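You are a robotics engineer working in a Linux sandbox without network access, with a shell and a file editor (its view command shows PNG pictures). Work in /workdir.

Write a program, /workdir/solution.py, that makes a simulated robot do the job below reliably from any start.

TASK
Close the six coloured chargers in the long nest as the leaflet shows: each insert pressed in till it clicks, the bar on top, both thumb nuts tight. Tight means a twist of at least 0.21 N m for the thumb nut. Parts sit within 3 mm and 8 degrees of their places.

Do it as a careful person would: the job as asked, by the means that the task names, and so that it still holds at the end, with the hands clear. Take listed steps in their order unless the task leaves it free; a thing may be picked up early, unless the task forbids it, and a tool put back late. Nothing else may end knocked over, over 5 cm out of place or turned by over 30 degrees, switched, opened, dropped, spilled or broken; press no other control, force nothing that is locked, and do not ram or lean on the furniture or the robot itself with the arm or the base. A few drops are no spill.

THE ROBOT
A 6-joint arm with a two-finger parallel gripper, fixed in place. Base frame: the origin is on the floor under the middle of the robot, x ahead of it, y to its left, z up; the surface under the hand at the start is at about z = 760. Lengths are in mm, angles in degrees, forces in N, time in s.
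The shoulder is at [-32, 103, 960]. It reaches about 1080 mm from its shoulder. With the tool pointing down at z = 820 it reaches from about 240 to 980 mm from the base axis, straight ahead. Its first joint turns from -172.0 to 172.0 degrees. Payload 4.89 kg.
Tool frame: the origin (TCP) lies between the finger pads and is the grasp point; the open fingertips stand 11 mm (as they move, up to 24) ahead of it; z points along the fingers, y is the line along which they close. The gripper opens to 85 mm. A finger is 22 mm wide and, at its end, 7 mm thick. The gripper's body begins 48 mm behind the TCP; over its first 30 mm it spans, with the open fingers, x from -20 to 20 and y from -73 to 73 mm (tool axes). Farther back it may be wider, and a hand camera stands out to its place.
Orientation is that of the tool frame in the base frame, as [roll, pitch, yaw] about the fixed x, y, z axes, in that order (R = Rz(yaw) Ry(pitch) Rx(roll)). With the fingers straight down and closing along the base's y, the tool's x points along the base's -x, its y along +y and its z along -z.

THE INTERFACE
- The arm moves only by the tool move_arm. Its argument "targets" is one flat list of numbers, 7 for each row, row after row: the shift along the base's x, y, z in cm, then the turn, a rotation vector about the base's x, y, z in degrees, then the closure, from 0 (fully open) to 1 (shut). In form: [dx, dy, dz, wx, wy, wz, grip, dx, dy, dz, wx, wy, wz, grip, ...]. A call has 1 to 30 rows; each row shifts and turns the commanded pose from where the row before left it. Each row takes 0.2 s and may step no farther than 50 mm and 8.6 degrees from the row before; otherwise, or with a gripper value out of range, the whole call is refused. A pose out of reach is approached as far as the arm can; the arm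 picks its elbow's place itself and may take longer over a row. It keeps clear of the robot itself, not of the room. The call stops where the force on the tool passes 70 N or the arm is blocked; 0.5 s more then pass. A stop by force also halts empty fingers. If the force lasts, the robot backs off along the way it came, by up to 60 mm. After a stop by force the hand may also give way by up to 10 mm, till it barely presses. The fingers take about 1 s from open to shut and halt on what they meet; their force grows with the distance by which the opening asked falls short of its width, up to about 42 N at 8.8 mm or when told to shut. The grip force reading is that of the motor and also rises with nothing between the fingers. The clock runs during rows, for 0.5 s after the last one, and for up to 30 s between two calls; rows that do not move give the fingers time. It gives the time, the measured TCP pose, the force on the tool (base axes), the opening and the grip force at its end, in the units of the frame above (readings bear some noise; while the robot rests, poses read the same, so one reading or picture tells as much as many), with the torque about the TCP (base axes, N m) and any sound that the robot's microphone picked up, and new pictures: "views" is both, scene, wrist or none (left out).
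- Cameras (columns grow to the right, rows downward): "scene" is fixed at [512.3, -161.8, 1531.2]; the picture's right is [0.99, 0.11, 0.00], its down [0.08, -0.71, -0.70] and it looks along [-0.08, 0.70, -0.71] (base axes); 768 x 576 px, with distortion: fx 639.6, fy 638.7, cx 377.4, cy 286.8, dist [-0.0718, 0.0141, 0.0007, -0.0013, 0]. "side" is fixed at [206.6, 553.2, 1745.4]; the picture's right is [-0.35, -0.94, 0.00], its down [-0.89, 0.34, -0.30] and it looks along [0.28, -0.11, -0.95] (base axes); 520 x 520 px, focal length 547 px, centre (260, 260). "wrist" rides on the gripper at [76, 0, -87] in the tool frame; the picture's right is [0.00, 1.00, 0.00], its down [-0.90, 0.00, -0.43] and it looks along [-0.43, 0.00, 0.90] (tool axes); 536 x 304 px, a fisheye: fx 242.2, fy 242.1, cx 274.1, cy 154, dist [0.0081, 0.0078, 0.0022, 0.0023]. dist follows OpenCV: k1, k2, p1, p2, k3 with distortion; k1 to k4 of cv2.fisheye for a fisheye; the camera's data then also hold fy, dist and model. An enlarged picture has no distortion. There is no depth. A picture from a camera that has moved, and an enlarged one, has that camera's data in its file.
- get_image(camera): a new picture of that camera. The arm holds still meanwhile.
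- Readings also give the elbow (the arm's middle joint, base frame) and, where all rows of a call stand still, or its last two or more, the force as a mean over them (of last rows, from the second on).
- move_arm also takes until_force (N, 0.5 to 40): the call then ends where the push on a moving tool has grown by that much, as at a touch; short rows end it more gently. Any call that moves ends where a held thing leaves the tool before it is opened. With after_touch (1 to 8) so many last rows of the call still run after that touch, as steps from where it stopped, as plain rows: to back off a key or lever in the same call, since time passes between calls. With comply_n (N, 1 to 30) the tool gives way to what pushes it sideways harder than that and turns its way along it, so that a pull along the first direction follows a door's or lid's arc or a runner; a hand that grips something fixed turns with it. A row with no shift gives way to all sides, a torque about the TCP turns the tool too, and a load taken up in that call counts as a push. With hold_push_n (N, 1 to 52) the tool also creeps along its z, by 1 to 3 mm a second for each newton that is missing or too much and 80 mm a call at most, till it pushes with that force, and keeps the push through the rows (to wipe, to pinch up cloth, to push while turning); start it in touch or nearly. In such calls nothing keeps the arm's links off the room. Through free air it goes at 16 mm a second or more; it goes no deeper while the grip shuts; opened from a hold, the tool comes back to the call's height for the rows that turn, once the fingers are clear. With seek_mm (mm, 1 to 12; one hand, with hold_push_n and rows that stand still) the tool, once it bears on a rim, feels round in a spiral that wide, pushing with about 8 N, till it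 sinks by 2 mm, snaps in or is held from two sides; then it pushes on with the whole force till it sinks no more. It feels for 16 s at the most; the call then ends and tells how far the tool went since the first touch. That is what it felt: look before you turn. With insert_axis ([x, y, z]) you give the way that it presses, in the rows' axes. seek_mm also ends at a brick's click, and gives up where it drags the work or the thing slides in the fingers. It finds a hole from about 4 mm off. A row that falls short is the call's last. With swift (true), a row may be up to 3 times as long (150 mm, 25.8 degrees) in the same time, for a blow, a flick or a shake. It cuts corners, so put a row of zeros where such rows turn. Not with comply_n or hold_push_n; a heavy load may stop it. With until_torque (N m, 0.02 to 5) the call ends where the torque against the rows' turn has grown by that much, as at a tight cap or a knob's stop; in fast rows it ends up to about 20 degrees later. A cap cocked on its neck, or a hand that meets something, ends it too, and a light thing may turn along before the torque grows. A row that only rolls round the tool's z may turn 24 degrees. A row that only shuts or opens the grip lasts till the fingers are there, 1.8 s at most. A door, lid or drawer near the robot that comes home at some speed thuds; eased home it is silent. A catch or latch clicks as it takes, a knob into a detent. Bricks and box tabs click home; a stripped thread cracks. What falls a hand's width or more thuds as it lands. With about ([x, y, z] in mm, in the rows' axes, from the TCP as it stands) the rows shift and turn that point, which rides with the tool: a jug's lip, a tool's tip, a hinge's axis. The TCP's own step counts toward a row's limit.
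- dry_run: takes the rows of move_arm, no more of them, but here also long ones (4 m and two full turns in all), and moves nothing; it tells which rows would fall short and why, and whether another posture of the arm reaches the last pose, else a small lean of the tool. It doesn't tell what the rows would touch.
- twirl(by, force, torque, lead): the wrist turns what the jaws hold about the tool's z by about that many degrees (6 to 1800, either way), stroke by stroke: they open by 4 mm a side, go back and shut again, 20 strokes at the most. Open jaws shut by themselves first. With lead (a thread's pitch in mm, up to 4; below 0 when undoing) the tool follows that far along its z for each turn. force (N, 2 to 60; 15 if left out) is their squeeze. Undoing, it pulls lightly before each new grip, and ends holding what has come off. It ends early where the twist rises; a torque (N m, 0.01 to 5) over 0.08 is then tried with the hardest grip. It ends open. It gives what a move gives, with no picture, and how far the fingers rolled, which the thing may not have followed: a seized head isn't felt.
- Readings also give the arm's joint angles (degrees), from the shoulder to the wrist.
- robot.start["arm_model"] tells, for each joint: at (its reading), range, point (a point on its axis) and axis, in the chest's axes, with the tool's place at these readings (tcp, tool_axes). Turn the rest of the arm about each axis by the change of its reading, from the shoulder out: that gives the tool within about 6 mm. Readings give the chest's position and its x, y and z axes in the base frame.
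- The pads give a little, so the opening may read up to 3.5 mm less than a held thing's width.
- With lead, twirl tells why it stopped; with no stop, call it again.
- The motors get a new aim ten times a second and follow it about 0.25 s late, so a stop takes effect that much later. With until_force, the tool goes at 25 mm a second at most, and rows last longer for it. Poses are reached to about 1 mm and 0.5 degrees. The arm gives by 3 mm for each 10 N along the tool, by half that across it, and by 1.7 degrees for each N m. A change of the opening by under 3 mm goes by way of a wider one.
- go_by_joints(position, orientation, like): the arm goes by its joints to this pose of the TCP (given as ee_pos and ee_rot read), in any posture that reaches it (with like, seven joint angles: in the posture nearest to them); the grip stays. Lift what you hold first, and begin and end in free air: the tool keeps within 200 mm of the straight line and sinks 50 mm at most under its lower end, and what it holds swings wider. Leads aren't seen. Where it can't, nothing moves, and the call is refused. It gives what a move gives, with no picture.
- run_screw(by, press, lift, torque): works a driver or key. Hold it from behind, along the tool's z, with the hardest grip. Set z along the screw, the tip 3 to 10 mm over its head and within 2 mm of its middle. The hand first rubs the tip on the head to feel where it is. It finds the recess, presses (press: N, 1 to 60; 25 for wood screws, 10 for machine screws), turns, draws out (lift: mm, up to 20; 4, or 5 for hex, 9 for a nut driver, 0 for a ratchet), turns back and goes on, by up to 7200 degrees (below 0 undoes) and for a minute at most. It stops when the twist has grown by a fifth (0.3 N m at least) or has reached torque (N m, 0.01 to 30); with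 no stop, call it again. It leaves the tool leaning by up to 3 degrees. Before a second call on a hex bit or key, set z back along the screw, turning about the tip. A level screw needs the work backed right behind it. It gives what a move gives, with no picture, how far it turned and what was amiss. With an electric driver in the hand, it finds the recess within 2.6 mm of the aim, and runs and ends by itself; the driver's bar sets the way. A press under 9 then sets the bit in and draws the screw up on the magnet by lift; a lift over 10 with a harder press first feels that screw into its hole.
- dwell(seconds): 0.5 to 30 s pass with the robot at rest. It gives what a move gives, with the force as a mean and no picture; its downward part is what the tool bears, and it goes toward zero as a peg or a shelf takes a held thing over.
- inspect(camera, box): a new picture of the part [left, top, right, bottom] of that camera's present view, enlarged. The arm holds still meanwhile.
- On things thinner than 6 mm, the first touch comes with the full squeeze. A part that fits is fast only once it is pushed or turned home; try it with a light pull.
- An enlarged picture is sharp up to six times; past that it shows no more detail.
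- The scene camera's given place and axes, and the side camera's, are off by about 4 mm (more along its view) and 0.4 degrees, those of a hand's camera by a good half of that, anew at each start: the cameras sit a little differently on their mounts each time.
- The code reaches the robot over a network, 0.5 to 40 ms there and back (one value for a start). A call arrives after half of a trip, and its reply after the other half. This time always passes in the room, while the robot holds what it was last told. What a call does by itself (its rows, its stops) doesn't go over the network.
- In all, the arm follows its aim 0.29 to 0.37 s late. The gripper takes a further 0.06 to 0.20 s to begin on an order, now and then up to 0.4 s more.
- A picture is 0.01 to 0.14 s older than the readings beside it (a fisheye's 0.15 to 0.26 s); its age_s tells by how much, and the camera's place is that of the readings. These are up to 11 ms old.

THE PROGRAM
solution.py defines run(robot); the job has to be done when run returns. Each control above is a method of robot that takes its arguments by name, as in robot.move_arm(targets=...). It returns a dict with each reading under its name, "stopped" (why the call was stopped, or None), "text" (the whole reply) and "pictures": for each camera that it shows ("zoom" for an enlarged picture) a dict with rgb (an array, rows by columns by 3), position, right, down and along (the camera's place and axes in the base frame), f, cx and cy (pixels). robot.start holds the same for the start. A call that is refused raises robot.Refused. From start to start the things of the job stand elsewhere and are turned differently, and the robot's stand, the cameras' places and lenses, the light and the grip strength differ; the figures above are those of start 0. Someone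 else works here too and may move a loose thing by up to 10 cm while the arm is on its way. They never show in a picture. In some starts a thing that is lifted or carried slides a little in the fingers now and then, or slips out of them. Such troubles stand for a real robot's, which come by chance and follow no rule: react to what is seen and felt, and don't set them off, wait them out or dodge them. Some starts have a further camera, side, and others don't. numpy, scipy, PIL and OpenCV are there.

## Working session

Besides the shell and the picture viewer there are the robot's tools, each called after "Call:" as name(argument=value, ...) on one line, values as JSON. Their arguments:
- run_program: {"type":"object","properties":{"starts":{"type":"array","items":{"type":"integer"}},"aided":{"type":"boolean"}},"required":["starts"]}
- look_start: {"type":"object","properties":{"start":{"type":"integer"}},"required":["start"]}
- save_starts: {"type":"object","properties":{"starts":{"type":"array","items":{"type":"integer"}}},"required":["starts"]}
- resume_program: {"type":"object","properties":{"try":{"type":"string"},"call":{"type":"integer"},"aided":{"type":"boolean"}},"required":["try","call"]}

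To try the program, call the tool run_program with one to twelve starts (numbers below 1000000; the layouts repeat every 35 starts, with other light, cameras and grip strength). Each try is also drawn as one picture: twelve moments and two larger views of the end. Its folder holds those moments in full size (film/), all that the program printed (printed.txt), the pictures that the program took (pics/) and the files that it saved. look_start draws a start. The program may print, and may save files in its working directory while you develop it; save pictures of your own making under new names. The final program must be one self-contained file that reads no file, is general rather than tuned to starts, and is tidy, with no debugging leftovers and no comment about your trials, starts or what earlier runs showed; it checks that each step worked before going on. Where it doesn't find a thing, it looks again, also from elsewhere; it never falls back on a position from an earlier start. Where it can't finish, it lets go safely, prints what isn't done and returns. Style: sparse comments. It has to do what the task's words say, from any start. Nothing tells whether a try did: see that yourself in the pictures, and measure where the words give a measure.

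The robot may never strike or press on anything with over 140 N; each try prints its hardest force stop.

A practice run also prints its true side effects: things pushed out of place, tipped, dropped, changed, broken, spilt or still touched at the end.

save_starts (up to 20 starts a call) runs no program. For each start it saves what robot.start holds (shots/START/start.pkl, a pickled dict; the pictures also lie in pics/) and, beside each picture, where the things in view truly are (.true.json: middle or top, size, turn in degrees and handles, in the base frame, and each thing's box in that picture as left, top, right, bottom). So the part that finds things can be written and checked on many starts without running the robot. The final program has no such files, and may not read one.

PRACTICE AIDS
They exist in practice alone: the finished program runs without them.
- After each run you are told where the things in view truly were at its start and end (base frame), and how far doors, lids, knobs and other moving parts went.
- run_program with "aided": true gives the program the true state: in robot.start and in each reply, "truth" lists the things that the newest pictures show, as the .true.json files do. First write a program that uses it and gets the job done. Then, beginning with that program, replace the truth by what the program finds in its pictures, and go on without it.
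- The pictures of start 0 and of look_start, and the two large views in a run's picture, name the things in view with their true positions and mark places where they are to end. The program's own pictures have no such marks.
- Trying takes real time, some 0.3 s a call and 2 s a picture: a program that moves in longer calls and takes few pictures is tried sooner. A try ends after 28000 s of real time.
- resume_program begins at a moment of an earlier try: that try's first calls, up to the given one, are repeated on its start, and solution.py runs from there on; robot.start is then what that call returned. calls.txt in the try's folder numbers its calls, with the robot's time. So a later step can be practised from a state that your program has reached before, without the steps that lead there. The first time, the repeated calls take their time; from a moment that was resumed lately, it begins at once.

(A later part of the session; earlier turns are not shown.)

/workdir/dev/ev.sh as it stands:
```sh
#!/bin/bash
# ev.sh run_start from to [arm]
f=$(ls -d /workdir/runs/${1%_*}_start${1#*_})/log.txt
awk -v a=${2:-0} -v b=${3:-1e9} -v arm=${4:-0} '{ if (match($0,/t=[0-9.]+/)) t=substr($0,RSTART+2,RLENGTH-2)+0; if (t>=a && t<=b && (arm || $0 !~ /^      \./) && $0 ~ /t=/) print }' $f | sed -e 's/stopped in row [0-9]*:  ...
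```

```bash
cd /workdir && W=170 dev/ev.sh 020_3 735 825 | grep -v confirm; W=200 dev/ev.sh 020_3 826 838 1;  W=170 dev/ev.sh 020_3 839 884;  W=200 dev/ev.sh 020_3 885 892 1; W=170 dev/ev.sh 020_3 893 985
```

```text
t=743 [069] study insert 0.11 [866.45 447.75 779.24] 2.43 | truth thumb nut [131.45 -35.25 -13.76] yaw -45.0 tilt 0
t=750 [070] study insert 0.06 [357.81 574.18 807.69] 6.35 | truth ins [ -0.19 -27.82 -0.31] yaw -135.0 tilt 0
t=756 [071] study insert 0.12 [503.35 483.46 811.8 ] 43.35 | truth ins [ 8.35 13.46 3.8 ] yaw -134.0 tilt 0
t=764 [072] study insert 0.07 [877.66 403.13 777.89] 4.35 | truth thumb nut [142.66 -79.87 -15.11] yaw -45.0 tilt 0
t=771 [073] study insert 0.1 [923.9 432.6 778.66] 19.5 | truth thumb nut [188.9 -50.4 -14.34] yaw -45.0 tilt 0
t=771 direct insert 4 1 28.35 24.51 0.0 49.0
t=778 [074] last look 0.72 [0.09 0.54 0.44] | truth ins [ 0.27 -0.06 -1.5 ] yaw 116.0 tilt 8
t=782 gripped [-0.31 -0.38 0.85] 37.2
t=788 [075] hold 0.73 1 [-0.24 0.33 -0.42] [-0.24 1.08 -0.17] | truth ins [ 0.34 -0.53 -0.8 ] yaw -134.0 tilt 0
t=794 lowered (0, 0) 3 4.73 [ 0.63 -0.51]
t=805 pressed 15 0.22 ['snap']
t=817 [077] study bar 0.97 [694.56 663.64 789.23] 0.12 | truth clamp bar [-0.44 -0.36 -2.77] yaw -45.0 tilt 0
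t=817 direct bar 0 16.29 0.12 0.0 38.0
 . t=826.2 [696.2, 664.5, 841.2] [179.0, -0.4, 135.5] err [ 1.63 0.87 -0.07] F [0.5, -0.4, -0.6] w 38.1 
t=826 [078] last look 0.94 [0.13 0.06 0.14] | truth clamp bar [-0.35 -0.32 -2.63] yaw -45.0 tilt 0
 . t=827.7 [694.9, 664.6, 833.1] [179.0, -0.4, 135.5] err [0.23 0.97 0.73] F [-0.2, -0.9, 0.2] w 38.1 
 . t=829.4 [695.2, 664.1, 813.2] [179.9, 0.0, 135.5] err [ 0.52 0.45 -0.18] F [0.3, 0.5, -1.1] w 38.1 
 . t=830.9 [695.2, 663.9, 813.2] [180.0, 0.0, 135.5] err [ 0.51 0.24 -0.08] F [-0.5, -0.3, 0.1] w 25.9 
t=831 gripped [ 0.48 0.24 -0.18] 25.9
 . t=832.0 [693.9, 663.5, 841.5] [179.0, -0.4, 135.5] err [-0.79 -0.16 0.22] F [-0.1, 0.0, -2.0] w 25.9 
 . t=834.7 [459.5, 552.8, 905.6] [178.9, 0.1, 135.6] err [33.11 17.74 12.02] F [-0.4, 0.6, 1.5] w 0.3 stopped in row 10: the held thing left the tool; the commanded pose is now the measured one 
t=835 TROUBLE stopped in row 10: the held thing left the tool; the commanded pose is now the measured one
 . t=835.8 [461.7, 554.2, 934.4] [178.9, 0.1, 135.5] err [ 2.6 1.8 -1.2] F [0.3, 0.2, 0.0] w 0.3 
 . t=836.8 [461.7, 552.0, 949.2] [178.9, 0.1, 135.5] err [ 2.6 -0.4 -0.5] F [0.0, -0.3, 0.5] w 0.3 
t=855 [079] survey [('thumb nut', 0.81, ([156., -33., 5.])), ('thumb nut', 0.77, ([-156., -33., 5.])), ('bar', 0.69, ([-29., -0., 6.]))]
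t=871 [080] study bar 0.95 [627.28 637.18 791.4 ] 0.05 | truth clamp bar [ 0.28 0.18 -2.6 ] yaw -47.0 tilt 0
t=871 direct bar 0 0.02 0.05 0.0 38.0
t=881 [081] last look 0.97 [-0.28 -0.11 -0.05] | truth clamp bar [ 0.05 0.07 -2.65] yaw -47.0 tilt 0
 . t=885.7 [629.5, 635.8, 813.5] [-179.9, 0.0, -47.1] err [ 1.85 -0.95 0.29] F [0.3, -0.4, -0.7] w 26.2 
t=886 gripped [ 2.49 -1.29 0.65] 26.2
 . t=886.8 [628.0, 637.7, 840.5] [-180.0, 0.0, -47.1] err [ 0.35 0.95 -0.71] F [0.4, -0.4, -2.7] w 26.2 
 . t=889.4 [428.0, 534.1, 890.6] [-179.9, 0.1, -44.6] err [-0.25 0.85 -1.31] F [0.1, -0.3, 0.2] w 0.0 stopped in row 10: the held thing left the tool; the commanded pose is now the measured one 
t=889 TROUBLE stopped in row 10: the held thing left the tool; the commanded pose is now the measured one
 . t=890.6 [427.5, 534.9, 919.7] [-179.9, 0.1, -44.6] err [-0.5 0.8 -0.9] F [-0.3, -0.6, 0.5] w 0.0 
 . t=891.5 [427.7, 532.9, 948.5] [-179.9, 0.1, -44.6] err [-0.3 -1.2 -1.2] F [-0.8, -0.3, 0.4] w 0.0 
t=928 [082] survey [('thumb nut', 0.81, ([-156., -34., 5.])), ('thumb nut', 0.78, ([156., -33., 5.])), ('bar', 0.79, ([-61., -95., 13.]))]
t=955 [083] study bar 0.95 [538.04 592.16 799.24] 3.21 | truth clamp bar [ 0.04 0.16 -2.76] yaw -47.0 tilt 3
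t=955 direct bar 0 0.96 3.21 0.0 38.0
t=959 [084] last look 0.96 [-0.19 -0.32 -0.07] | truth clamp bar [-0.08 -0.19 -2.83] yaw -47.0 tilt 3
t=964 gripped [ 0.68 -0.63 0.55] 25.9
t=967 [085] hold 0.54 11 [ 0. 0.11 -1.59] [-0. 0.03 0.01] | truth clamp bar [ 0.2 -0.47 -0.71] yaw -44.0 tilt 1
t=972 lowered (0, 0) 3 15.24 [-0.13 -1.04]
t=974 lowered (0, 0) 8 -0.66 [0.27 0.06]
t=979 [086] confirm 0.88 [('re
```

```bash
cd /workdir && W=170 dev/ev.sh 020_1 | grep -B7 -m3 TROUBLE | grep -v confirm; W=900 dev/ev.sh 020_1 | grep -m2 survey; echo; W=170 dev/ev.sh 020_5 | grep -B4 -m3 TROUBLE | grep -v confirm; W=900 dev/ev.sh 020_5 | grep -m1 survey
```

```text
t=233 direct red casing 6 0 0.26 0.85 0.0 32.4
t=237 [022] last look 0.79 [-0.06 0.09 0.03] | truth red casing [ 0.77 -0.12 -0.41] yaw 45.0 tilt 0
t=242 gripped [-0.17 -0.02 0.11] 20.3
t=246 [023] hold 0.61 11 [-0.02 0.32 0.15] [-0.62 0.31 0.12] | truth red casing [ 0.67 0.99 -0.56] yaw 48.0 tilt 1
t=252 lowered (0, 0) 3 -1.31 [ 0.46 -0.02]
t=265 [025] study blue casing 0.73 [451.28 700.32 787.76] 0.47 | truth blue casing [ 0.28 0.32 -0.24] yaw 59.0 tilt 0
t=265 TROUBLE no blue casing was found that can be taken
t=314 [026] survey [('insert', 0.87, ([22., 0., 2.])), ('insert', 0.78, ([-22., 0., 2.])), ('insert', 0.72, ([68., 1., 1.])), ('thumb nut', 0.69, ([156., -33., 5.])), ('i
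t=344 [027] study blue casing 0.75 [451.48 700.43 787.67] 0.49 | truth blue casing [ 0.48 0.43 -0.33] yaw 59.0 tilt 0
t=344 TROUBLE no blue casing was found that can be taken
--
t=830 lowered (-1.5, 0) 3 26.7 [-0.25 0.23]
t=831 lowered (-1.5, 0) 8 25.4 [0.15 0.33]
t=832 [063] hold 0.42 11 [-0.12 -0.04 0.01] [ 0.12 -0.04 -0.14] | truth ins [-6.84 5.61 -8.97] yaw -123.0 tilt 32
t=838 lowered (0, 1.5) 3 13.76 [-0.61 -0.41]
t=848 pressed 15 -9.29 []
t=853 pressed 25 -9.49 []
t=857 pressed 36 6.21 []
t=858 TROUBLE the insert 6 does not click in
t=40 [003] survey [('insert', 0.89, ([-22., -0., 1.])), ('yellow casing', 0.86, ([115., -66., 5.])), ('insert', 0.82, ([23., 1., 2.])), ('blue casing', 0.82, ([-69., -66., 5.])), ('yellow casing', 0.8, ([-23., -66., 5.])), ('insert', 0.77, ([115., 1., 1.])), ('insert', 0.75, ([-114., 0., 1.])), ('insert', 0.73, ([69., 1., 1.])), ('thumb nut', 0.72, ([156., -33., 5.])), ('red casing', 0.72, ([264., -97., 0.])), ('red casing', 0.69, ([ 23., -66., 5.])), ('blue casing', 0.61, ([-198., 20., 1.])), ('thumb nut', 0.58, ([-156., -32., 5.])), ('insert', 0.53, ([ 2., -185., 21.])), ('insert', 0.52, ([-242., 81., -9.])), ('insert', 0.49, ([ -10., -129., -20.])), ('insert', 0.43, ([-323., 94., -9.])), ('insert', 0.36, ([-100., 159., -9.])), ('insert', 0.35, ([ -30., -187., 21.])), ('insert', 0.33, ([ 108., -179., 20.])), ('insert', 0.3, ([ 362., -110., -9.])), ('insert', 0.29, ([-348., -109., -9.])
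t=314 [026] survey [('insert', 0.87, ([22., 0., 2.])), ('insert', 0.78, ([-22., 0., 2.])), ('insert', 0.72, ([68., 1., 1.])), ('thumb nut', 0.69, ([156., -33., 5.])), ('insert', 0.68, ([-115., 0., 1.])), ('insert', 0.64, ([115., 1., 2.])), ('blue casing', 0.58, ([-198., 19., 1.])), ('thumb nut', 0.56, ([-156., -33., 6.])), ('insert', 0.51, ([-240., 79., -9.])), ('insert', 0.49, ([ 2., -185., 21.])), ('insert', 0.46, ([ -10., -129., -20.])), ('insert', 0.43, ([-331., 95., -9.])), ('insert', 0.33, ([ 24., -207., 21.])), ('insert', 0.27, ([-349., -110., -9.])), ('bar', 0.97, ([33., 83., 5.]))]

t=278 lowered (0, 0) 3 15.45 [0.07 0.03]
t=280 lowered (0, 0) 8 -0.45 [0.47 0.23]
t=292 [026] study yellow casing 0.9 [540.3 542.15 792.9 ] 0.43 | truth yellow casing [-0.7 0.15 -0.1 ] yaw 46.0 tilt 0
t=292 TROUBLE no yellow casing was found that can be taken
t=341 [027] survey [('insert', 0.86, ([-22., 1., 2.])), ('yellow casing', 0.8, ([-23., -66., 6.])), ('insert', 0.8, ([-114., 1., 1.])), ('insert', 0.79, ([21., 1., 2.])),
t=372 [028] study yellow casing 0.9 [540.36 542.52 792.83] 0.32 | truth yellow casing [-0.64 0.52 -0.17] yaw 46.0 tilt 0
t=372 TROUBLE no yellow casing was found that can be taken
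--
t=778 gripped [-0.42 -0.34 0.31] 33.0
t=800 [062] study insert 0.64 [303.99 609.6 765.89] 86.0 | truth ins [-0.01 -0.4 -1.11] yaw 124.0 tilt 87
t=800 direct insert 4 1 46.8 46.0 0.0 49.0
t=803 [063] last look 0.3 [0.1 0.1 0.55] | truth ins [ 0.1 -0.37 -0.91] yaw 124.0 tilt 87
t=803 TROUBLE the insert is no longer there
t=41 [003] survey [('yellow casing', 0.9, ([115., -66., 5.])), ('insert', 0.87, ([-24., 0., 1.])), ('blue casing', 0.85, ([-69., -66., 6.])), ('blue casing', 0.82, ([ 69., -66., 5.])), ('insert', 0.8, ([22., 1., 2.])), ('insert', 0.79, ([-114., 0., 1.])), ('yellow casing', 0.78, ([-23., -66., 6.])), ('red casing', 0.74, ([ 23., -66., 6.])), ('thumb nut', 0.73, ([-156., -33., 5.])), ('red casing', 0.67, ([-41., 140., 1.])), ('thumb nut', 0.64, ([-147., -83., 7.])), ('insert', 0.51, ([ 26., 121., -21.])), ('insert', 0.5, ([ 194., -102., -20.])), ('insert', 0.47, ([ 4., -188., 21.])), ('insert', 0.42, ([-238., 94., -9.])), ('insert', 0.39, ([122., 135., -9.])), ('insert', 0.31, ([-331., 112., -9.])), ('insert', 0.28, ([ 75., -191., 21.])), ('insert', 0.27, ([ 110., -192., 21.])), ('insert', 0.27, ([ -63., -185., 21.])), ('insert', 0.27, ([314., 13., -9.])), ('insert', 0.26, ([ -24., -160., 
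```

```bash
cd /workdir && W=170 dev/ev.sh 020_1 660 832 | grep -v -E 'confirm|pressed'; W=170 dev/ev.sh 020_1 | grep -E 'study insert 0\.[0-4]' | head; W=170 dev/ev.sh 020_5 740 870
```

```text
t=671 [049] study insert 0.82 [659.54 465.36 787.99] 0.69 | truth ins [ 0.54 0.36 -1.01] yaw 45.0 tilt 0
t=671 direct insert 5 0 4.12 0.69 0.0 28.0
t=676 [050] last look 0.7 [ 0.03 0.07 -0. ] | truth ins [ 0.53 0.42 -1.01] yaw 45.0 tilt 0
t=680 gripped [-0.13 0.05 -0.48] 16.4
t=687 [051] hold 0.52 11 [1.33 0.1 1.99] [-0.14 0.69 0.04] | truth ins [0.96 0.78 0.29] yaw -132.0 tilt 0
t=693 lowered (0, 0) 3 2.18 [0. 0.32]
t=717 [053] study insert 0.58 [479.65 461.84 765.99] 85.25 | truth ins [ 0.65 -0.16 -1.01] yaw -42.0 tilt 87
t=717 park 2 9.4 0.0 41.6 [295.23 522.88 771.17]
t=725 [054] last look 0.67 [-0.2 0.07 -0.31] | truth ins [ 0.51 -0.14 -1.35] yaw -42.0 tilt 87
t=729 gripped [-0.09 0.4 -0.62] 33.0
t=748 [055] study insert 0.52 [291.67 542.15 765.29] 86.16 | truth ins [ 0.67 0.15 -1.71] yaw 12.0 tilt 87
t=748 park 2 6.15 0.0 41.6 [274.44 531.72 769.43]
t=752 [056] last look 0.59 [ 0.01 -0.06 0.11] | truth ins [ 0.68 0.09 -1.54] yaw 12.0 tilt 87
t=756 gripped [-0.43 -0.22 0.09] 32.8
t=784 [057] study insert 0.53 [291.51 542.67 765.98] 86.09 | truth ins [-0.49 -0.33 -1.02] yaw -58.0 tilt 87
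t=784 direct insert 6 1 49.33 36.11 0.0 49.0
t=792 [058] last look 0.52 [0.22 0.09 0.66] | truth ins [-0.29 -0.21 -0.39] yaw -58.0 tilt 87
t=797 gripped [-0.18 0.72 -0.17] 37.5
t=804 [059] hold 0.47 11 [-4.25 0.01 2.23] [-0.09 1.71 -0.38] | truth ins [-0.07 0.68 -4.45] yaw -124.0 tilt 2
t=808 lowered (0, 0) 3 27.99 [-0.06 0.16]
t=809 lowered (0, 0) 8 27.29 [0.14 0.06]
t=811 [060] hold 0.45 11 [-0.03 0. 0.8 ] [-0.1 15.1 0.1] | truth ins [-4.11 4.98 -4.74] yaw -124.0 tilt 4
t=815 lowered (0, 0) 3 30.54 [0.03 0.05]
t=816 lowered (0, 0) 8 29.77 [-0.17 0.25]
t=818 [061] hold 0.53 11 [0.12 0.01 0.11] [ 0.04 0.02 -0.03] | truth ins [-4.16 5.4 -6.98] yaw -124.0 tilt 20
t=822 lowered (1.5, 0) 3 30.22 [-0.08 0.3 ]
t=824 lowered (1.5, 0) 8 29.14 [ 0.42 -0.4 ]
t=825 [062] hold 0.47 11 [-0.3 0.03 -0.26] [ 0.03 -0.02 -0.07] | truth ins [-5.1 5.61 -7.4 ] yaw -124.0 tilt 25
t=830 lowered (-1.5, 0) 3 26.7 [-0.25 0.23]
t=831 lowered (-1.5, 0) 8 25.4 [0.15 0.33]
t=832 [063] hold 0.42 11 [-0.12 -0.04 0.01] [ 0.12 -0.04 -0.14] | truth ins [-6.84 5.61 -8.97] yaw -123.0 tilt 32
t=902 [065] study insert 0.36 [437.61 415.68 810.43] 10.89 | truth ins [-11.39 2.68 2.43] yaw -132.0 tilt 0
t=980 [067] study insert 0.15 [582.87 797.36 782.7 ] 50.81 | truth thumb nut [138.87 163.36 -10.3 ] yaw -45.0 tilt 0
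t=1062 [069] study insert 0.19 [462.28 772.73 777.42] 1.4 | truth thumb nut [ 18.28 138.73 -15.58] yaw -45.0 tilt 0
t=1072 [070] study insert 0.19 [801.43 228.71 777.6 ] 22.34 | truth thumb nut [ 136.43 -184.29 -15.4 ] yaw -45.0 tilt 0
t=1080 [071] study insert 0.12 [859.88 407.82 783.64] 33.74 | truth thumb nut [194.88 -5.18 -9.36] yaw -45.0 tilt 0
t=1090 [072] study insert 0.19 [409.06 847.78 778.36] 1.27 | truth thumb nut [-34.94 213.78 -14.64] yaw -45.0 tilt 0
t=1098 [073] study insert 0.16 [757.61 216.65 779.95] 8.28 | truth thumb nut [ 92.61 -196.35 -13.05] yaw -45.0 tilt 0
t=1104 [074] study insert 0.39 [428.39 425.02 809.54] 6.23 | truth ins [ -5.61 3.02 -11.46] yaw -135.0 tilt 8
t=1181 [076] study insert 0.17 [621.21 728.09 779.6 ] 14.27 | truth clamp bar [-38.79 146.09 -14.4 ] yaw 137.0 tilt 0
t=1193 [077] study insert 0.18 [463.08 773.22 776.75] 1.11 | truth thumb nut [ 19.08 139.22 -16.25] yaw -45.0 tilt 0
t=744 lowered (0, 0) 3 9.97 [-0.47 -0.13]
t=755 pressed 15 -0.24 ['snap']
t=758 [059] confirm 0.93 [('ye
t=771 [060] study insert 0.76 [705.44 641.79 765.79] 85.42 | truth ins [-0.56 -0.21 -1.21] yaw 135.0 tilt 87
t=771 park 2 6.62 0.0 41.6 [286.98 598.8 769.76]
t=774 [061] last look 0.59 [-0. -0.06 0.09] | truth ins [-0.56 -0.26 -1.01] yaw 135.0 tilt 87
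t=778 gripped [-0.42 -0.34 0.31] 33.0
t=800 [062] study insert 0.64 [303.99 609.6 765.89] 86.0 | truth ins [-0.01 -0.4 -1.11] yaw 124.0 tilt 87
t=800 direct insert 4 1 46.8 46.0 0.0 49.0
t=803 [063] last look 0.3 [0.1 0.1 0.55] | truth ins [ 0.1 -0.37 -0.91] yaw 124.0 tilt 87
t=803 TROUBLE the insert is no longer there
t=826 [064] survey [('thumb nut', 0.74, ([-156., -33., 5.])), ('insert', 0.73, ([-239., -182., -20.])), ('thumb nut', 0.65, ([-147., -83., 8.])), ('insert', 0.45, ([120.,
t=853 [065] study insert 0.73 [780.43 585.27 778.2 ] 8.0 | truth ins [-0.57 0.27 -0.8 ] yaw 77.0 tilt 8
t=853 direct insert 4 1 26.74 19.14 0.0 49.0
t=860 [066] last look 0.62 [ 0.17 -0.02 -0.31] | truth ins [-0.52 0.29 -1.11] yaw 77.0 tilt 8
t=864 gripped [-0.51 0.23 0.47] 37.1
t=869 [067] hold 0.75 1 [ 0.42 -0.02 -0.54] [0.15 0.63 0.21] | truth ins [ 0.23 -0.08 0.45] yaw 42.0 tilt 1
```

```bash
cd /workdir; wc -l src/*; cat src/a_head.py src/b_arm.py src/c_view.py
```

```text
   91 src/a_head.py
  130 src/b_arm.py
  296 src/c_view.py
  195 src/d_fit.py
  110 src/e_find.py
   82 src/f_space.py
  143 src/g_grasp.py
  152 src/h_cell.py
  332 src/i_job.py
 1531 total
"""Close six chargers in the long nest: casings, inserts, clamp bar, thumb nuts."""
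import copy

import cv2
import numpy as np
from scipy import ndimage
from scipy.spatial.transform import Rotation

BENCH = 760.0
UP = np.array([0.0, 0.0, 1.0])


class Trouble(Exception):
    """A step did not work."""


def unit(v):
    v = np.asarray(v, float)
    return v / (np.linalg.norm(v, axis=-1, keepdims=True) + 1e-12)


def norm(v):
    return np.linalg.norm(v, axis=-1)


def dot(a, b):
    return np.sum(a * b, axis=-1)


def frame(at=(0, 0, 0), turn=(0, 0, 0)):
    """Poses from places and rotation vectors in degrees."""
    at, turn = np.broadcast_arrays(np.asarray(at, float), np.asarray(turn, float))
    T = np.zeros(at.shape[:-1] + (4, 4))
    T[..., :3, :3] = Rotation.from_rotvec(np.radians(turn.reshape(-1, 3))).as_matrix().reshape(T[..., :3, :3].shape)
    T[..., :3, 3] = at
    T[..., 3, 3] = 1
    return T


def shift(x=0.0, y=0.0, z=0.0):
    return frame(np.stack(np.broadcast_arrays(x, y, z), -1))


def rot(axis, degrees):
    return frame(turn=np.multiply.outer(degrees, np.eye(3)['xyz'.index(axis)]))


def inv(T):
    return np.linalg.inv(T)


def place(T):
    return T[..., :3, 3]


def axis(T, name):
    return T[..., :3, 'xyz'.index(name)]


def apply(T, points):
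    return points @ np.swapaxes(T[..., :3, :3], -1, -2) + (place(T)[..., None, :] if np.ndim(points) > 1 else place(T))


def turn_of(R):
    return Rotation.from_matrix(R[..., :3, :3]).as_rotvec(degrees=True)


def angle(a, b):
    return np.degrees(np.arccos(np.clip(dot(unit(a), unit(b)), -1, 1)))


def heading(v):
    return np.degrees(np.arctan2(v[..., 1], v[..., 0]))


def raised(T, height):
    return shift(z=height) @ T


def about(point, turn):
    return frame(point, turn) @ frame(-np.asarray(point, float))


def flat(x, y, z, yaw):
    return shift(x, y, z) @ rot('z', yaw)


def grid(*ranges):
    return np.stack(np.meshgrid(*ranges, indexing='ij'), -1).reshape(-1, len(ranges)).astype(float)


# ---------------------------------------------------------------- arm

TOOL_DOWN = rot('y', 180)
MAX_OPENING = 85.0


def tip_ahead(opening):
    """How far the fingertips stand ahead of the TCP."""
    return np.sqrt(57.5 ** 2 - (opening / 2 - 5.5) ** 2) - 33.0


class Arm:
    def __init__(self, robot):
        self.robot = robot
        self.closure = 0.0
        self.sounds = []
        self.read(robot.start)
        self.aim, self.checks = self.pose.copy(), 0
        model = robot.start['arm_model']
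        points = np.array(model['point']) + robot.start['chest position']
        side = unit(model['axis'][1])
        in_plane = points - np.outer(points @ side, side)
        self.base = points[0]
        self.upper, self.fore = norm(in_plane[3] - in_plane[1]), norm(in_plane[4] - in_plane[3])
        self.offset = (points[5] - points[0]) @ side
        self.knuckle = abs((points[6] - points[5]) @ unit(model['axis'][5]))
        self.hand = norm(np.cross(np.array(model['tcp']) - model['point'][5], unit(model['axis'][5])))

    def read(self, reply):
        note(reply=reply, aim=getattr(self, 'aim', None))
        self.pose = frame(reply['ee_pos'])
        self.pose[:3, :3] = Rotation.from_euler('xyz', reply['ee_rot'], degrees=True).as_matrix()
        self.opening = reply['width']
        if reply.get('heard'):
            self.sounds.append(str(reply['heard']))
        return reply

    def reset_aim(self):
        self.aim, self.checks = self.pose.copy(), 0

    def wrist(self, at, along):
        """The centres of the three wrist joints, from the tool inwards, and the second one's axis."""
        centre = at - self.hand * along
        out = centre - self.base
        bearing = np.arctan2(out[..., 1], out[..., 0]) - np.arcsin(self.offset / np.maximum(norm(out[..., :2]), 140))
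        side = np.stack([-np.sin(bearing), np.cos(bearing), 0 * bearing], -1)
        link = unit(np.cross(along, side))
        return np.stack([centre, centre - self.knuckle * link, centre - self.knuckle * link - self.offset * side], -2), link

    def posture(self, T):
        """How far the arm is short of its full stretch, and the last joint's angle."""
        centres, link = self.wrist(place(T), axis(T, 'z'))
        back = -axis(T, 'x')
        return (self.upper + self.fore - norm(centres[..., 2, :] - self.base),
                np.degrees(np.arctan2(dot(np.cross(link, back), axis(T, 'z')), dot(link, back))))

    def reaches(self, T, margin=3.0):
        """Whether the pose is in reach without the upper arm leaning back at the robot's body."""
        slack, roll = self.posture(T)
        out = self.wrist(place(T), axis(T, 'z'))[0][..., 2, :] - self.base
        bend = (self.upper ** 2 + dot(out, out) - self.fore ** 2) / (2 * self.upper * norm(out))
        return (slack > margin) & (np.degrees(np.arccos(np.clip(bend, -1, 1))) < angle(out, UP) + 8) & (np.abs(roll) < 168)

    def eased(self, T):
        """The pose, leaned towards the base as far as it takes to reach it."""
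        across = unit(np.cross(place(T) - self.base, UP))
        poses = frame(place(T), np.outer(np.arange(0, 45, 0.25), across)) @ frame(-place(T)) @ T
        return poses[np.argmax(self.posture(poses)[0] > 3)]

    def pose_at(self, at, along, roll):
        link = self.wrist(at, along)[1]
        roll = np.radians(roll)[..., None]
        x = -(np.cos(roll) * link + np.sin(roll) * np.cross(along, link))
        T = frame(at)
        T[..., :3, :3] = np.stack(np.broadcast_arrays(x, np.cross(along, x), along), -1)
        return T

    def path(self, start, goal, step=45.0, swing=8.0):
        """Poses along a straight line, with the last joint turning inside its range."""
        rolls = self.posture(np.stack([start, goal]))[1]
        count = max(1, int(np.ceil(norm(place(goal) - place(start)) / step)))
        while True:
            s = np.linspace(0, 1, count + 1)[:, None]
            poses = self.pose_at(place(start) * (1 - s) + place(goal) * s,
                                 unit(axis(start, 'z') * (1 - s) + axis(goal, 'z') * s),
                                 rolls[0] + (rolls[1] - rolls[0]) * s[:, 0])
            if norm(turn_of(poses[1:] @ inv(poses[:-1]))).max() <= swing:
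                return list(poses[1:])
            count += 1

    def send(self, poses, **options):
        """Runs through the poses; returns why it stopped, if it did."""
        for first in range(0, len(poses), 30):
            rows = []
            for T in poses[first:first + 30]:
                # The controller rounds each row, so the aim is kept by the rounded rows.
                move, turn = (place(T) - place(self.aim)).round(1), turn_of(T @ inv(self.aim)).round(1)
                self.aim = frame(move) @ about(place(self.aim), turn) @ self.aim
                rows += [*move / 10, *turn, self.closure]
            reply = self.read(self.robot.move_arm(targets=[float(v) for v in rows], **options))
            stopped = reply['stopped'] or ('out of reach' if 'out of reach' in reply['text'] else None)
            if stopped:
                self.reset_aim()
                return stopped
        return None

    def move(self, *goals, step=45.0, rest=0, **options):
        poses = [self.aim]
        for goal in goals:
            poses += self.path(poses[-1], goal, step)
        return self.send(poses[1:] + poses[-1:] * rest, **options)

    def feel(self, goal, force, step=3.0):
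        """Moves slowly until a touch; returns whether there was one."""
        line, checks = np.array([self.aim] + self.path(self.aim, goal, 0.2)), self.checks
        stopped = self.move(goal, step=step, until_force=force)
        if not stopped:
            # Slow moves leave little friction error, so they show where the controller's aim is.
            self.checks += 1
            self.aim = frame((place(self.pose) - place(self.aim)) / (self.checks * np.array([1, 1, 0]) + 1.8)) @ self.aim
        elif "row's line" in stopped:
            self.aim, self.checks = line[norm(place(line) - place(self.pose)).argmin()], checks
        return bool(stopped)

    def ask(self, opening):
        self.closure = float(np.clip(1 - opening / MAX_OPENING, 0, 1))

    def grip(self, opening):
        self.ask(opening)
        self.send([self.aim])
# ---------------------------------------------------------------- shapes

TINTS = {'pale': (190, 190, 195), 'dark': (55, 55, 55), 'green': (45, 115, 70), 'brass': (200, 165, 85),
         'red': (165, 45, 40), 'yellow': (200, 165, 35), 'blue': (45, 90, 170)}
TONES = list(TINTS)
LOG_TINTS = np.log(np.array(list(TINTS.values())) + 10.0)
BRIGHTER = unit([1, 1, 1])
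AGAINST_ANY = unit(LOG_TINTS - LOG_TINTS.mean(1, keepdims=True))
AGAINST_ANY[:4] = BRIGHTER, unit([0, -1, -0.5]), unit([-0.3, 1, 0.2]), unit([1, 0.7, 0])


def rounded(length, width, radius=0.0, at=(0, 0), facets=6):
    """Corners of a rounded rectangle, anticlockwise."""
    corners = []
    for k, sign in enumerate(((1, 1), (-1, 1), (-1, -1), (1, -1))):
        t = np.radians(90 * k + np.linspace(0, 90, facets + 1))
        corners += list(np.multiply(sign, [length / 2 - radius, width / 2 - radius])
                        + radius * np.stack([np.cos(t), np.sin(t)], 1))
    corners = np.array(corners)
    return corners[norm(corners - np.roll(corners, 1, 0)) > 1e-6] + at


def lifted(xy, z):
    return np.c_[xy, np.broadcast_to(z, len(xy))]


def box_planes(low, high, T=np.eye(4)):
    return np.c_[np.r_[np.eye(3), -np.eye(3)], np.r_[-np.array(high), low]] @ inv(T)


def blocked(planes, points, eye):
    """Which points a convex body hides from the eye."""
    near, far = points @ planes[:, :3].T + planes[:, 3] + 0.2, planes[:, :3] @ eye + planes[:, 3] + 0.2
    crossing = near / (near - far + 1e-9)
    enter = np.where(near > 0, np.where(far > 0, 2, crossing), 0).max(1)
    return enter < np.where((far > 0) & (near <= 0), crossing, 1).min(1)


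class Shape:
    """Convex blocks, with sample points on their edges and coloured faces."""

    def __init__(self, name, pitch=2.0):
        self.name, self.pitch = name, pitch
        self.blocks, self.corners = [], np.zeros((0, 3))
        self.edges, self.spots = np.zeros((0, 21)), np.zeros((0, 7))

    def add_edge(self, points, along, face, out, other, tones, sharp, T):
        """An edge between a face and the other one that lies beyond it, towards `out`."""
        one, two = (TONES.index(tone) for tone in tones)
        change = unit(LOG_TINTS[one] - LOG_TINTS[two]) if one != two else BRIGHTER
        columns = [apply(T, points)] + [np.asarray(v, float) @ T[:3, :3].T for v in (along, face, out, other)]
        columns += [change, [one, two, sharp]]
        self.edges = np.r_[self.edges, np.hstack([np.broadcast_to(c, points.shape) for c in columns])]

    def add_spots(self, points, normal, tone, T):
        normal = np.broadcast_to(np.asarray(normal) @ T[:3, :3].T, points.shape)
        self.spots = np.r_[self.spots, np.c_[apply(T, points), normal, np.full(len(points), TONES.index(tone))]]

    def around(self, outline):
        steps = np.roll(outline, -1, 0) - outline
        ends = np.cumsum(norm(steps))
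        count = max(8, int(ends[-1] / self.pitch))
        s = (np.arange(count) + 0.5) / count * ends[-1]
        k = np.searchsorted(ends, s)
        along = lifted(unit(steps[k]), 0)
        return outline[k] + steps[k] - along[:, :2] * (ends[k] - s)[:, None], along, np.cross(along, UP)

    def within(self, outline, margin=1.0):
        low, high = outline.min(0) + margin, outline.max(0) - margin
        step = min(1.7 * self.pitch, np.sqrt(np.prod(high - low) / 12))
        points = grid(*(np.linspace(a, b, max(2, int((b - a) / step) + 1)) for a, b in zip(low, high)))
        contour = outline.astype(np.float32)
        return points[[cv2.pointPolygonTest(contour, tuple(p), True) > margin - 0.01 for p in points]]

    def prism(self, outline, bottom, top, tone, side=None, T=np.eye(4), sharp=True, ends=2):
        side = side or tone
        xy, along, out = self.around(outline)
        for z, face in ((top, UP), (bottom, -UP))[:ends]:
            self.add_edge(lifted(xy, z), along, face, out, out, (tone, side), sharp, T)
            self.add_spots(lifted(self.within(outline), z), face, tone, T)
        normals = np.cross(lifted(unit(np.roll(outline, -1, 0) - outline), 0), UP)
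        levels = np.linspace(bottom, top, 2 * max(1, int((top - bottom) / self.pitch)) + 1)[1::2]
        for corner, before, after in zip(outline, np.roll(normals, 1, 0), normals):
            self.add_edge(lifted([corner] * len(levels), levels), UP, before, np.cross(UP, before), after,
                          (side, side), False, T)
        for z in levels[::2]:
            self.add_spots(lifted(xy[::2], z), out[::2], side, T)
        walls = np.c_[normals, -dot(normals[:, :2], outline)]
        self.blocks.append(np.r_[walls, [[0, 0, 1, -top], [0, 0, -1, bottom]]] @ inv(T))
        self.corners = np.r_[self.corners, apply(T, np.r_[lifted(outline, bottom), lifted(outline, top)])]
        return self

    def patch(self, outline, z, tone, ground, T=np.eye(4), filled=True):
        """A flat mark or opening on a face."""
        xy, along, out = self.around(outline)
        self.add_edge(lifted(xy, z), along, UP, -out, UP, (ground, tone), True, T)
        contour, local = outline.astype(np.float32), apply(inv(T), self.spots[:, :3])
        self.spots = self.spots[[abs(p[2] - z) > 0.5 or cv2.pointPolygonTest(contour, tuple(p[:2]), True) < -0.8
                                 for p in local]]
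        if filled:
            self.add_spots(lifted(self.within(outline), z), UP, tone, T)
        return self

    @property
    def bounds(self):
        return self.corners.min(0), self.corners.max(0)

    @property
    def middle(self):
        return np.mean(self.bounds, 0)

    def contours(self, eye):
        """Edges that show from the eye: point, direction, way out, expected change of colour inwards."""
        point, along, face, out, other, change, (one, two, sharp) = (*np.split(self.edges[:, :18], 6, 1),
                                                                     self.edges[:, 18:].astype(int).T)
        sight = unit(eye - point)
        first, second = dot(face, sight) > 0, dot(other, sight) > 0
        crease = first & second
        wide = np.minimum(dot(face, sight), dot(other, sight)) > 0.15
        keep = np.where(crease, (sharp > 0) & wide, first | second)
        keep |= crease & ~wide & (sharp > 0) & (dot(face, sight) > 0.3)
        change = np.where((crease & wide)[:, None], change, AGAINST_ANY[np.where(first, one, two)])
        keep[keep] = ~self.hides(point[keep], eye)
        return point[keep], along[keep], np.where(first[:, None], out, face)[keep], change[keep]

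    def faces(self, eye):
        point, normal, tone = self.spots[:, :3], self.spots[:, 3:6], self.spots[:, 6].astype(int)
        keep = dot(normal, unit(eye - point)) > 0.25
        keep[keep] = ~self.hides(point[keep], eye)
        return point[keep], tone[keep]

    def hides(self, points, eye):
        return np.any([blocked(planes, points, eye) for planes in self.blocks], 0)


def casing_shape(colour):
    shape = Shape(colour + ' casing').prism(rounded(39.3, 20.4, 10.2), -38, 0, colour)
    shape.corners = np.r_[shape.corners, lifted(rounded(14, 6), -57)]
    shape.blocks.append(box_planes((-7, -3, -57), (7, 3, -38)))
    return shape.patch(rounded(36.3, 17.5, 8.75), 0, colour, colour)


def insert_shape():
    """Origin on the cap; the yellow transformer faces +y, the green board -y."""
    shape = Shape('insert').prism(rounded(36.9, 15.9, 7.95), -2.9, 0, 'pale', sharp=False)
    shape.patch(rounded(12, 5.2), 0, 'dark', 'pale', filled=False)
    shape.prism(rounded(29.4, 12.5), -34.8, -2.9, 'dark', sharp=False, ends=0)
    shape.prism(rounded(33, 13.8), -35.7, -34.8, 'green', sharp=False)
    shape.patch(rounded(12.8, 12.4, at=(-2.05, 22.75)), 6.25, 'yellow', 'dark', rot('x', -90))
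    shape.patch(rounded(27.9, 31, at=(0, -19)), 6.25, 'green', 'dark', rot('x', 90))
    shape.corners = np.r_[shape.corners, [[-11, 0, -39.5]]]
    return shape


def nut_shape():
    return Shape('thumb nut').prism(rounded(29.7, 29.7, 14.85), -16, 0, 'brass').patch(
        rounded(8.8, 8.8, 4.4), 0, 'dark', 'brass', filled=False)


def bar_shape():
    shape = Shape('bar', 3.0).prism(rounded(320, 26), -12, 0, 'pale')
    for x in (-STUD, STUD):
        shape.patch(rounded(10, 10, 5, (x, 0)), 0, 'dark', 'pale', filled=False)
    return shape


def nest_shape():
    shape = Shape('nest', 4.0).prism(rounded(330, 70, 4, facets=2), -NEST_HEIGHT, 0, 'pale', 'dark')
    shape.edges, shape.spots = shape.edges[shape.edges[:, 2] > -1], shape.spots[shape.spots[:, 2] > -1]
    for x in POCKETS:
        shape.patch(rounded(24.5, 43.3, 12.25, (x, 0)), 0, 'pale', 'pale', filled=False)
    for x in (-STUD, STUD):
        shape.blocks += [box_planes((x - 9, -9, 0), (x + 9, 9, 28)), box_planes((x - 5, -5, 0), (x + 5, 5, 52))]
    return shape


def tray_shape():
    shape = Shape('tray', 8.0).prism(rounded(350, 200, 10, facets=2), -TRAY_HEIGHT, 0, 'dark')
    for x in 46 * (np.arange(6) - 2.5):
        shape.patch(rounded(15, 34, at=(x, 0)), 0, 'dark', 'dark', filled=False)
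        shape.patch(rounded(22, 41, at=(x, -66)), 0, 'dark', 'dark', filled=False)
    return shape


NEST_HEIGHT, TRAY_HEIGHT, STUD, STUD_HEIGHT = 41.0, 28.0, 142.0, 51.0
POCKETS = 38.0 * (np.arange(6) - 2.5)
ORDER = ('blue', 'red', 'yellow', 'yellow', 'blue', 'red')
CASINGS = {colour: casing_shape(colour) for colour in ORDER}
INSERT, NUT, BAR, NEST, TRAY = insert_shape(), nut_shape(), bar_shape(), nest_shape(), tray_shape()
LEAFLET = Shape('leaflet', 8.0).prism(rounded(420, 297, at=(0, 148.5)), -3, 0, 'pale')
SCREW_MACHINE = Shape('screw machine', 200.0).prism(rounded(400, 1000, at=(610, 0)), -TRAY_HEIGHT, 450, 'pale')


class Thing:
    def __init__(self, shape, pose):
        self.shape, self.pose, self.score = shape, pose, 1.0

    @property
    def middle(self):
        return apply(self.pose, self.shape.middle)

    @property
    def corners(self):
        return apply(self.pose, self.shape.corners)

    def hides(self, points, eye):
        back = inv(self.pose)
        return self.shape.hides(apply(back, points), apply(back, eye))


def finger_boxes(opening):
    tip, gap = tip_ahead(opening), opening / 2
    boxes = [((-11, gap, tip - 38), (11, gap + 7, tip)), ((-9, gap, tip - 38), (9, gap + 13, tip - 6)),
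             ((-14, gap + 1, tip - 60), (14, gap + 27, tip - 38)), ((-20, 0, -95), (20, 60 + gap / 3, -52))]
    return boxes + [((low[0], -high[1], low[2]), (high[0], -low[1], high[2])) for low, high in boxes]


# ---------------------------------------------------------------- pictures

class Mount:
    """A camera's error of place, shared by its pictures."""

    def __init__(self):
        self.error = np.eye(4)


def ramp(x, low, high):
    return np.clip((x - low) / (high - low), 0, 1)


def likeness(rgb):
    """How well colours pass for each of the tones."""
    r, g, b = np.moveaxis(np.log(rgb + 10.0), -1, 0)
    light = rgb.max(-1)
    grey = ramp(np.maximum(np.abs(r - g), np.abs(g - b)), 0.4, 0.2)
    golden = ramp(r - g, -0.25, -0.1) * ramp(r - g, 0.55, 0.35)
    glare = 0.7 * ramp(rgb[..., :2].min(-1), 225, 245)
    return np.stack([grey * ramp(light, 60, 130), ramp(g - r, 0.45, 0.2) * ramp(r - b, 0.5, 0.3) * ramp(light, 160, 110),
                     ramp(g - r, 0.1, 0.3) * ramp(g - b, -0.05, 0.08),
                     np.maximum(golden * ramp(r - b, 0.25, 0.45), glare), ramp(r - g, 0.3, 0.55),
                     np.maximum(golden * ramp(g - b, 0.25, 0.6), 0.5 * glare),
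                     ramp(b - r, 0.25, 0.5) * ramp(b - g, 0.05, 0.2)], -1)


class View:
    def __init__(self, picture, mount, tool=None, opening=0.0):
        self.rgb, self.mount = picture['rgb'], mount
        self.fingers = [box_planes(np.subtract(low, 1), np.add(high, 1), tool) for low, high in finger_boxes(opening)
                        if tool is not None]
        u, _, vt = np.linalg.svd(np.stack([picture['right'], picture['down'], picture['along']], 1))
        self.given = frame(picture['position'])
        self.given[:3, :3] = u @ vt
        self.focal = np.array([picture['f'], picture.get('fy', picture['f'])])
        self.centre = np.array([picture['cx'], picture['cy']])
        self.model, self.dist = picture.get('model'), picture.get('dist')
        self.size = np.array(self.rgb.shape[1::-1])

    @property
    def camera(self):
        return self.given @ self.mount.error

    def pixels(self, local):
        xy = local[..., :2] / np.maximum(local[..., 2:], 1.0)
        if self.model == 'fisheye':
            r = norm(xy)[..., None] + 1e-9
            t = np.arctan(r)
            xy = xy / r * t * (1 + sum(k * t ** (2 * i + 2) for i, k in enumerate(self.dist)))
        elif self.model:
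            r2 = np.minimum(dot(xy, xy), 2.0)[..., None]
            xy = xy * (1 + self.dist[0] * r2 + self.dist[1] * r2 ** 2)
        return xy * self.focal + self.centre

    def project(self, points):
        camera = self.camera
        return self.pixels((points - place(camera)) @ camera[:3, :3])

    def scale(self, point):
        """Pixels per mm."""
        return self.focal[0] / norm(point - place(self.camera))

    def holds(self, points, border=3):
        uv = self.project(points)
        return np.all((uv > border) & (uv < self.size - 1 - border), -1)

    def shows(self, points, others=()):
        seen, eye = self.holds(points), place(self.camera)
        for planes in self.fingers:
            seen[seen] = ~blocked(planes, points[seen], eye)
        for thing in others:
            seen[seen] = ~thing.hides(points[seen], eye)
        return seen

    def colours(self, uv):
        uv = np.asarray(uv, np.float32)
        return cv2.remap(self.rgb, uv[..., 0], uv[..., 1], cv2.INTER_LINEAR,
                         borderMode=cv2.BORDER_REPLICATE).astype(np.float32)
```

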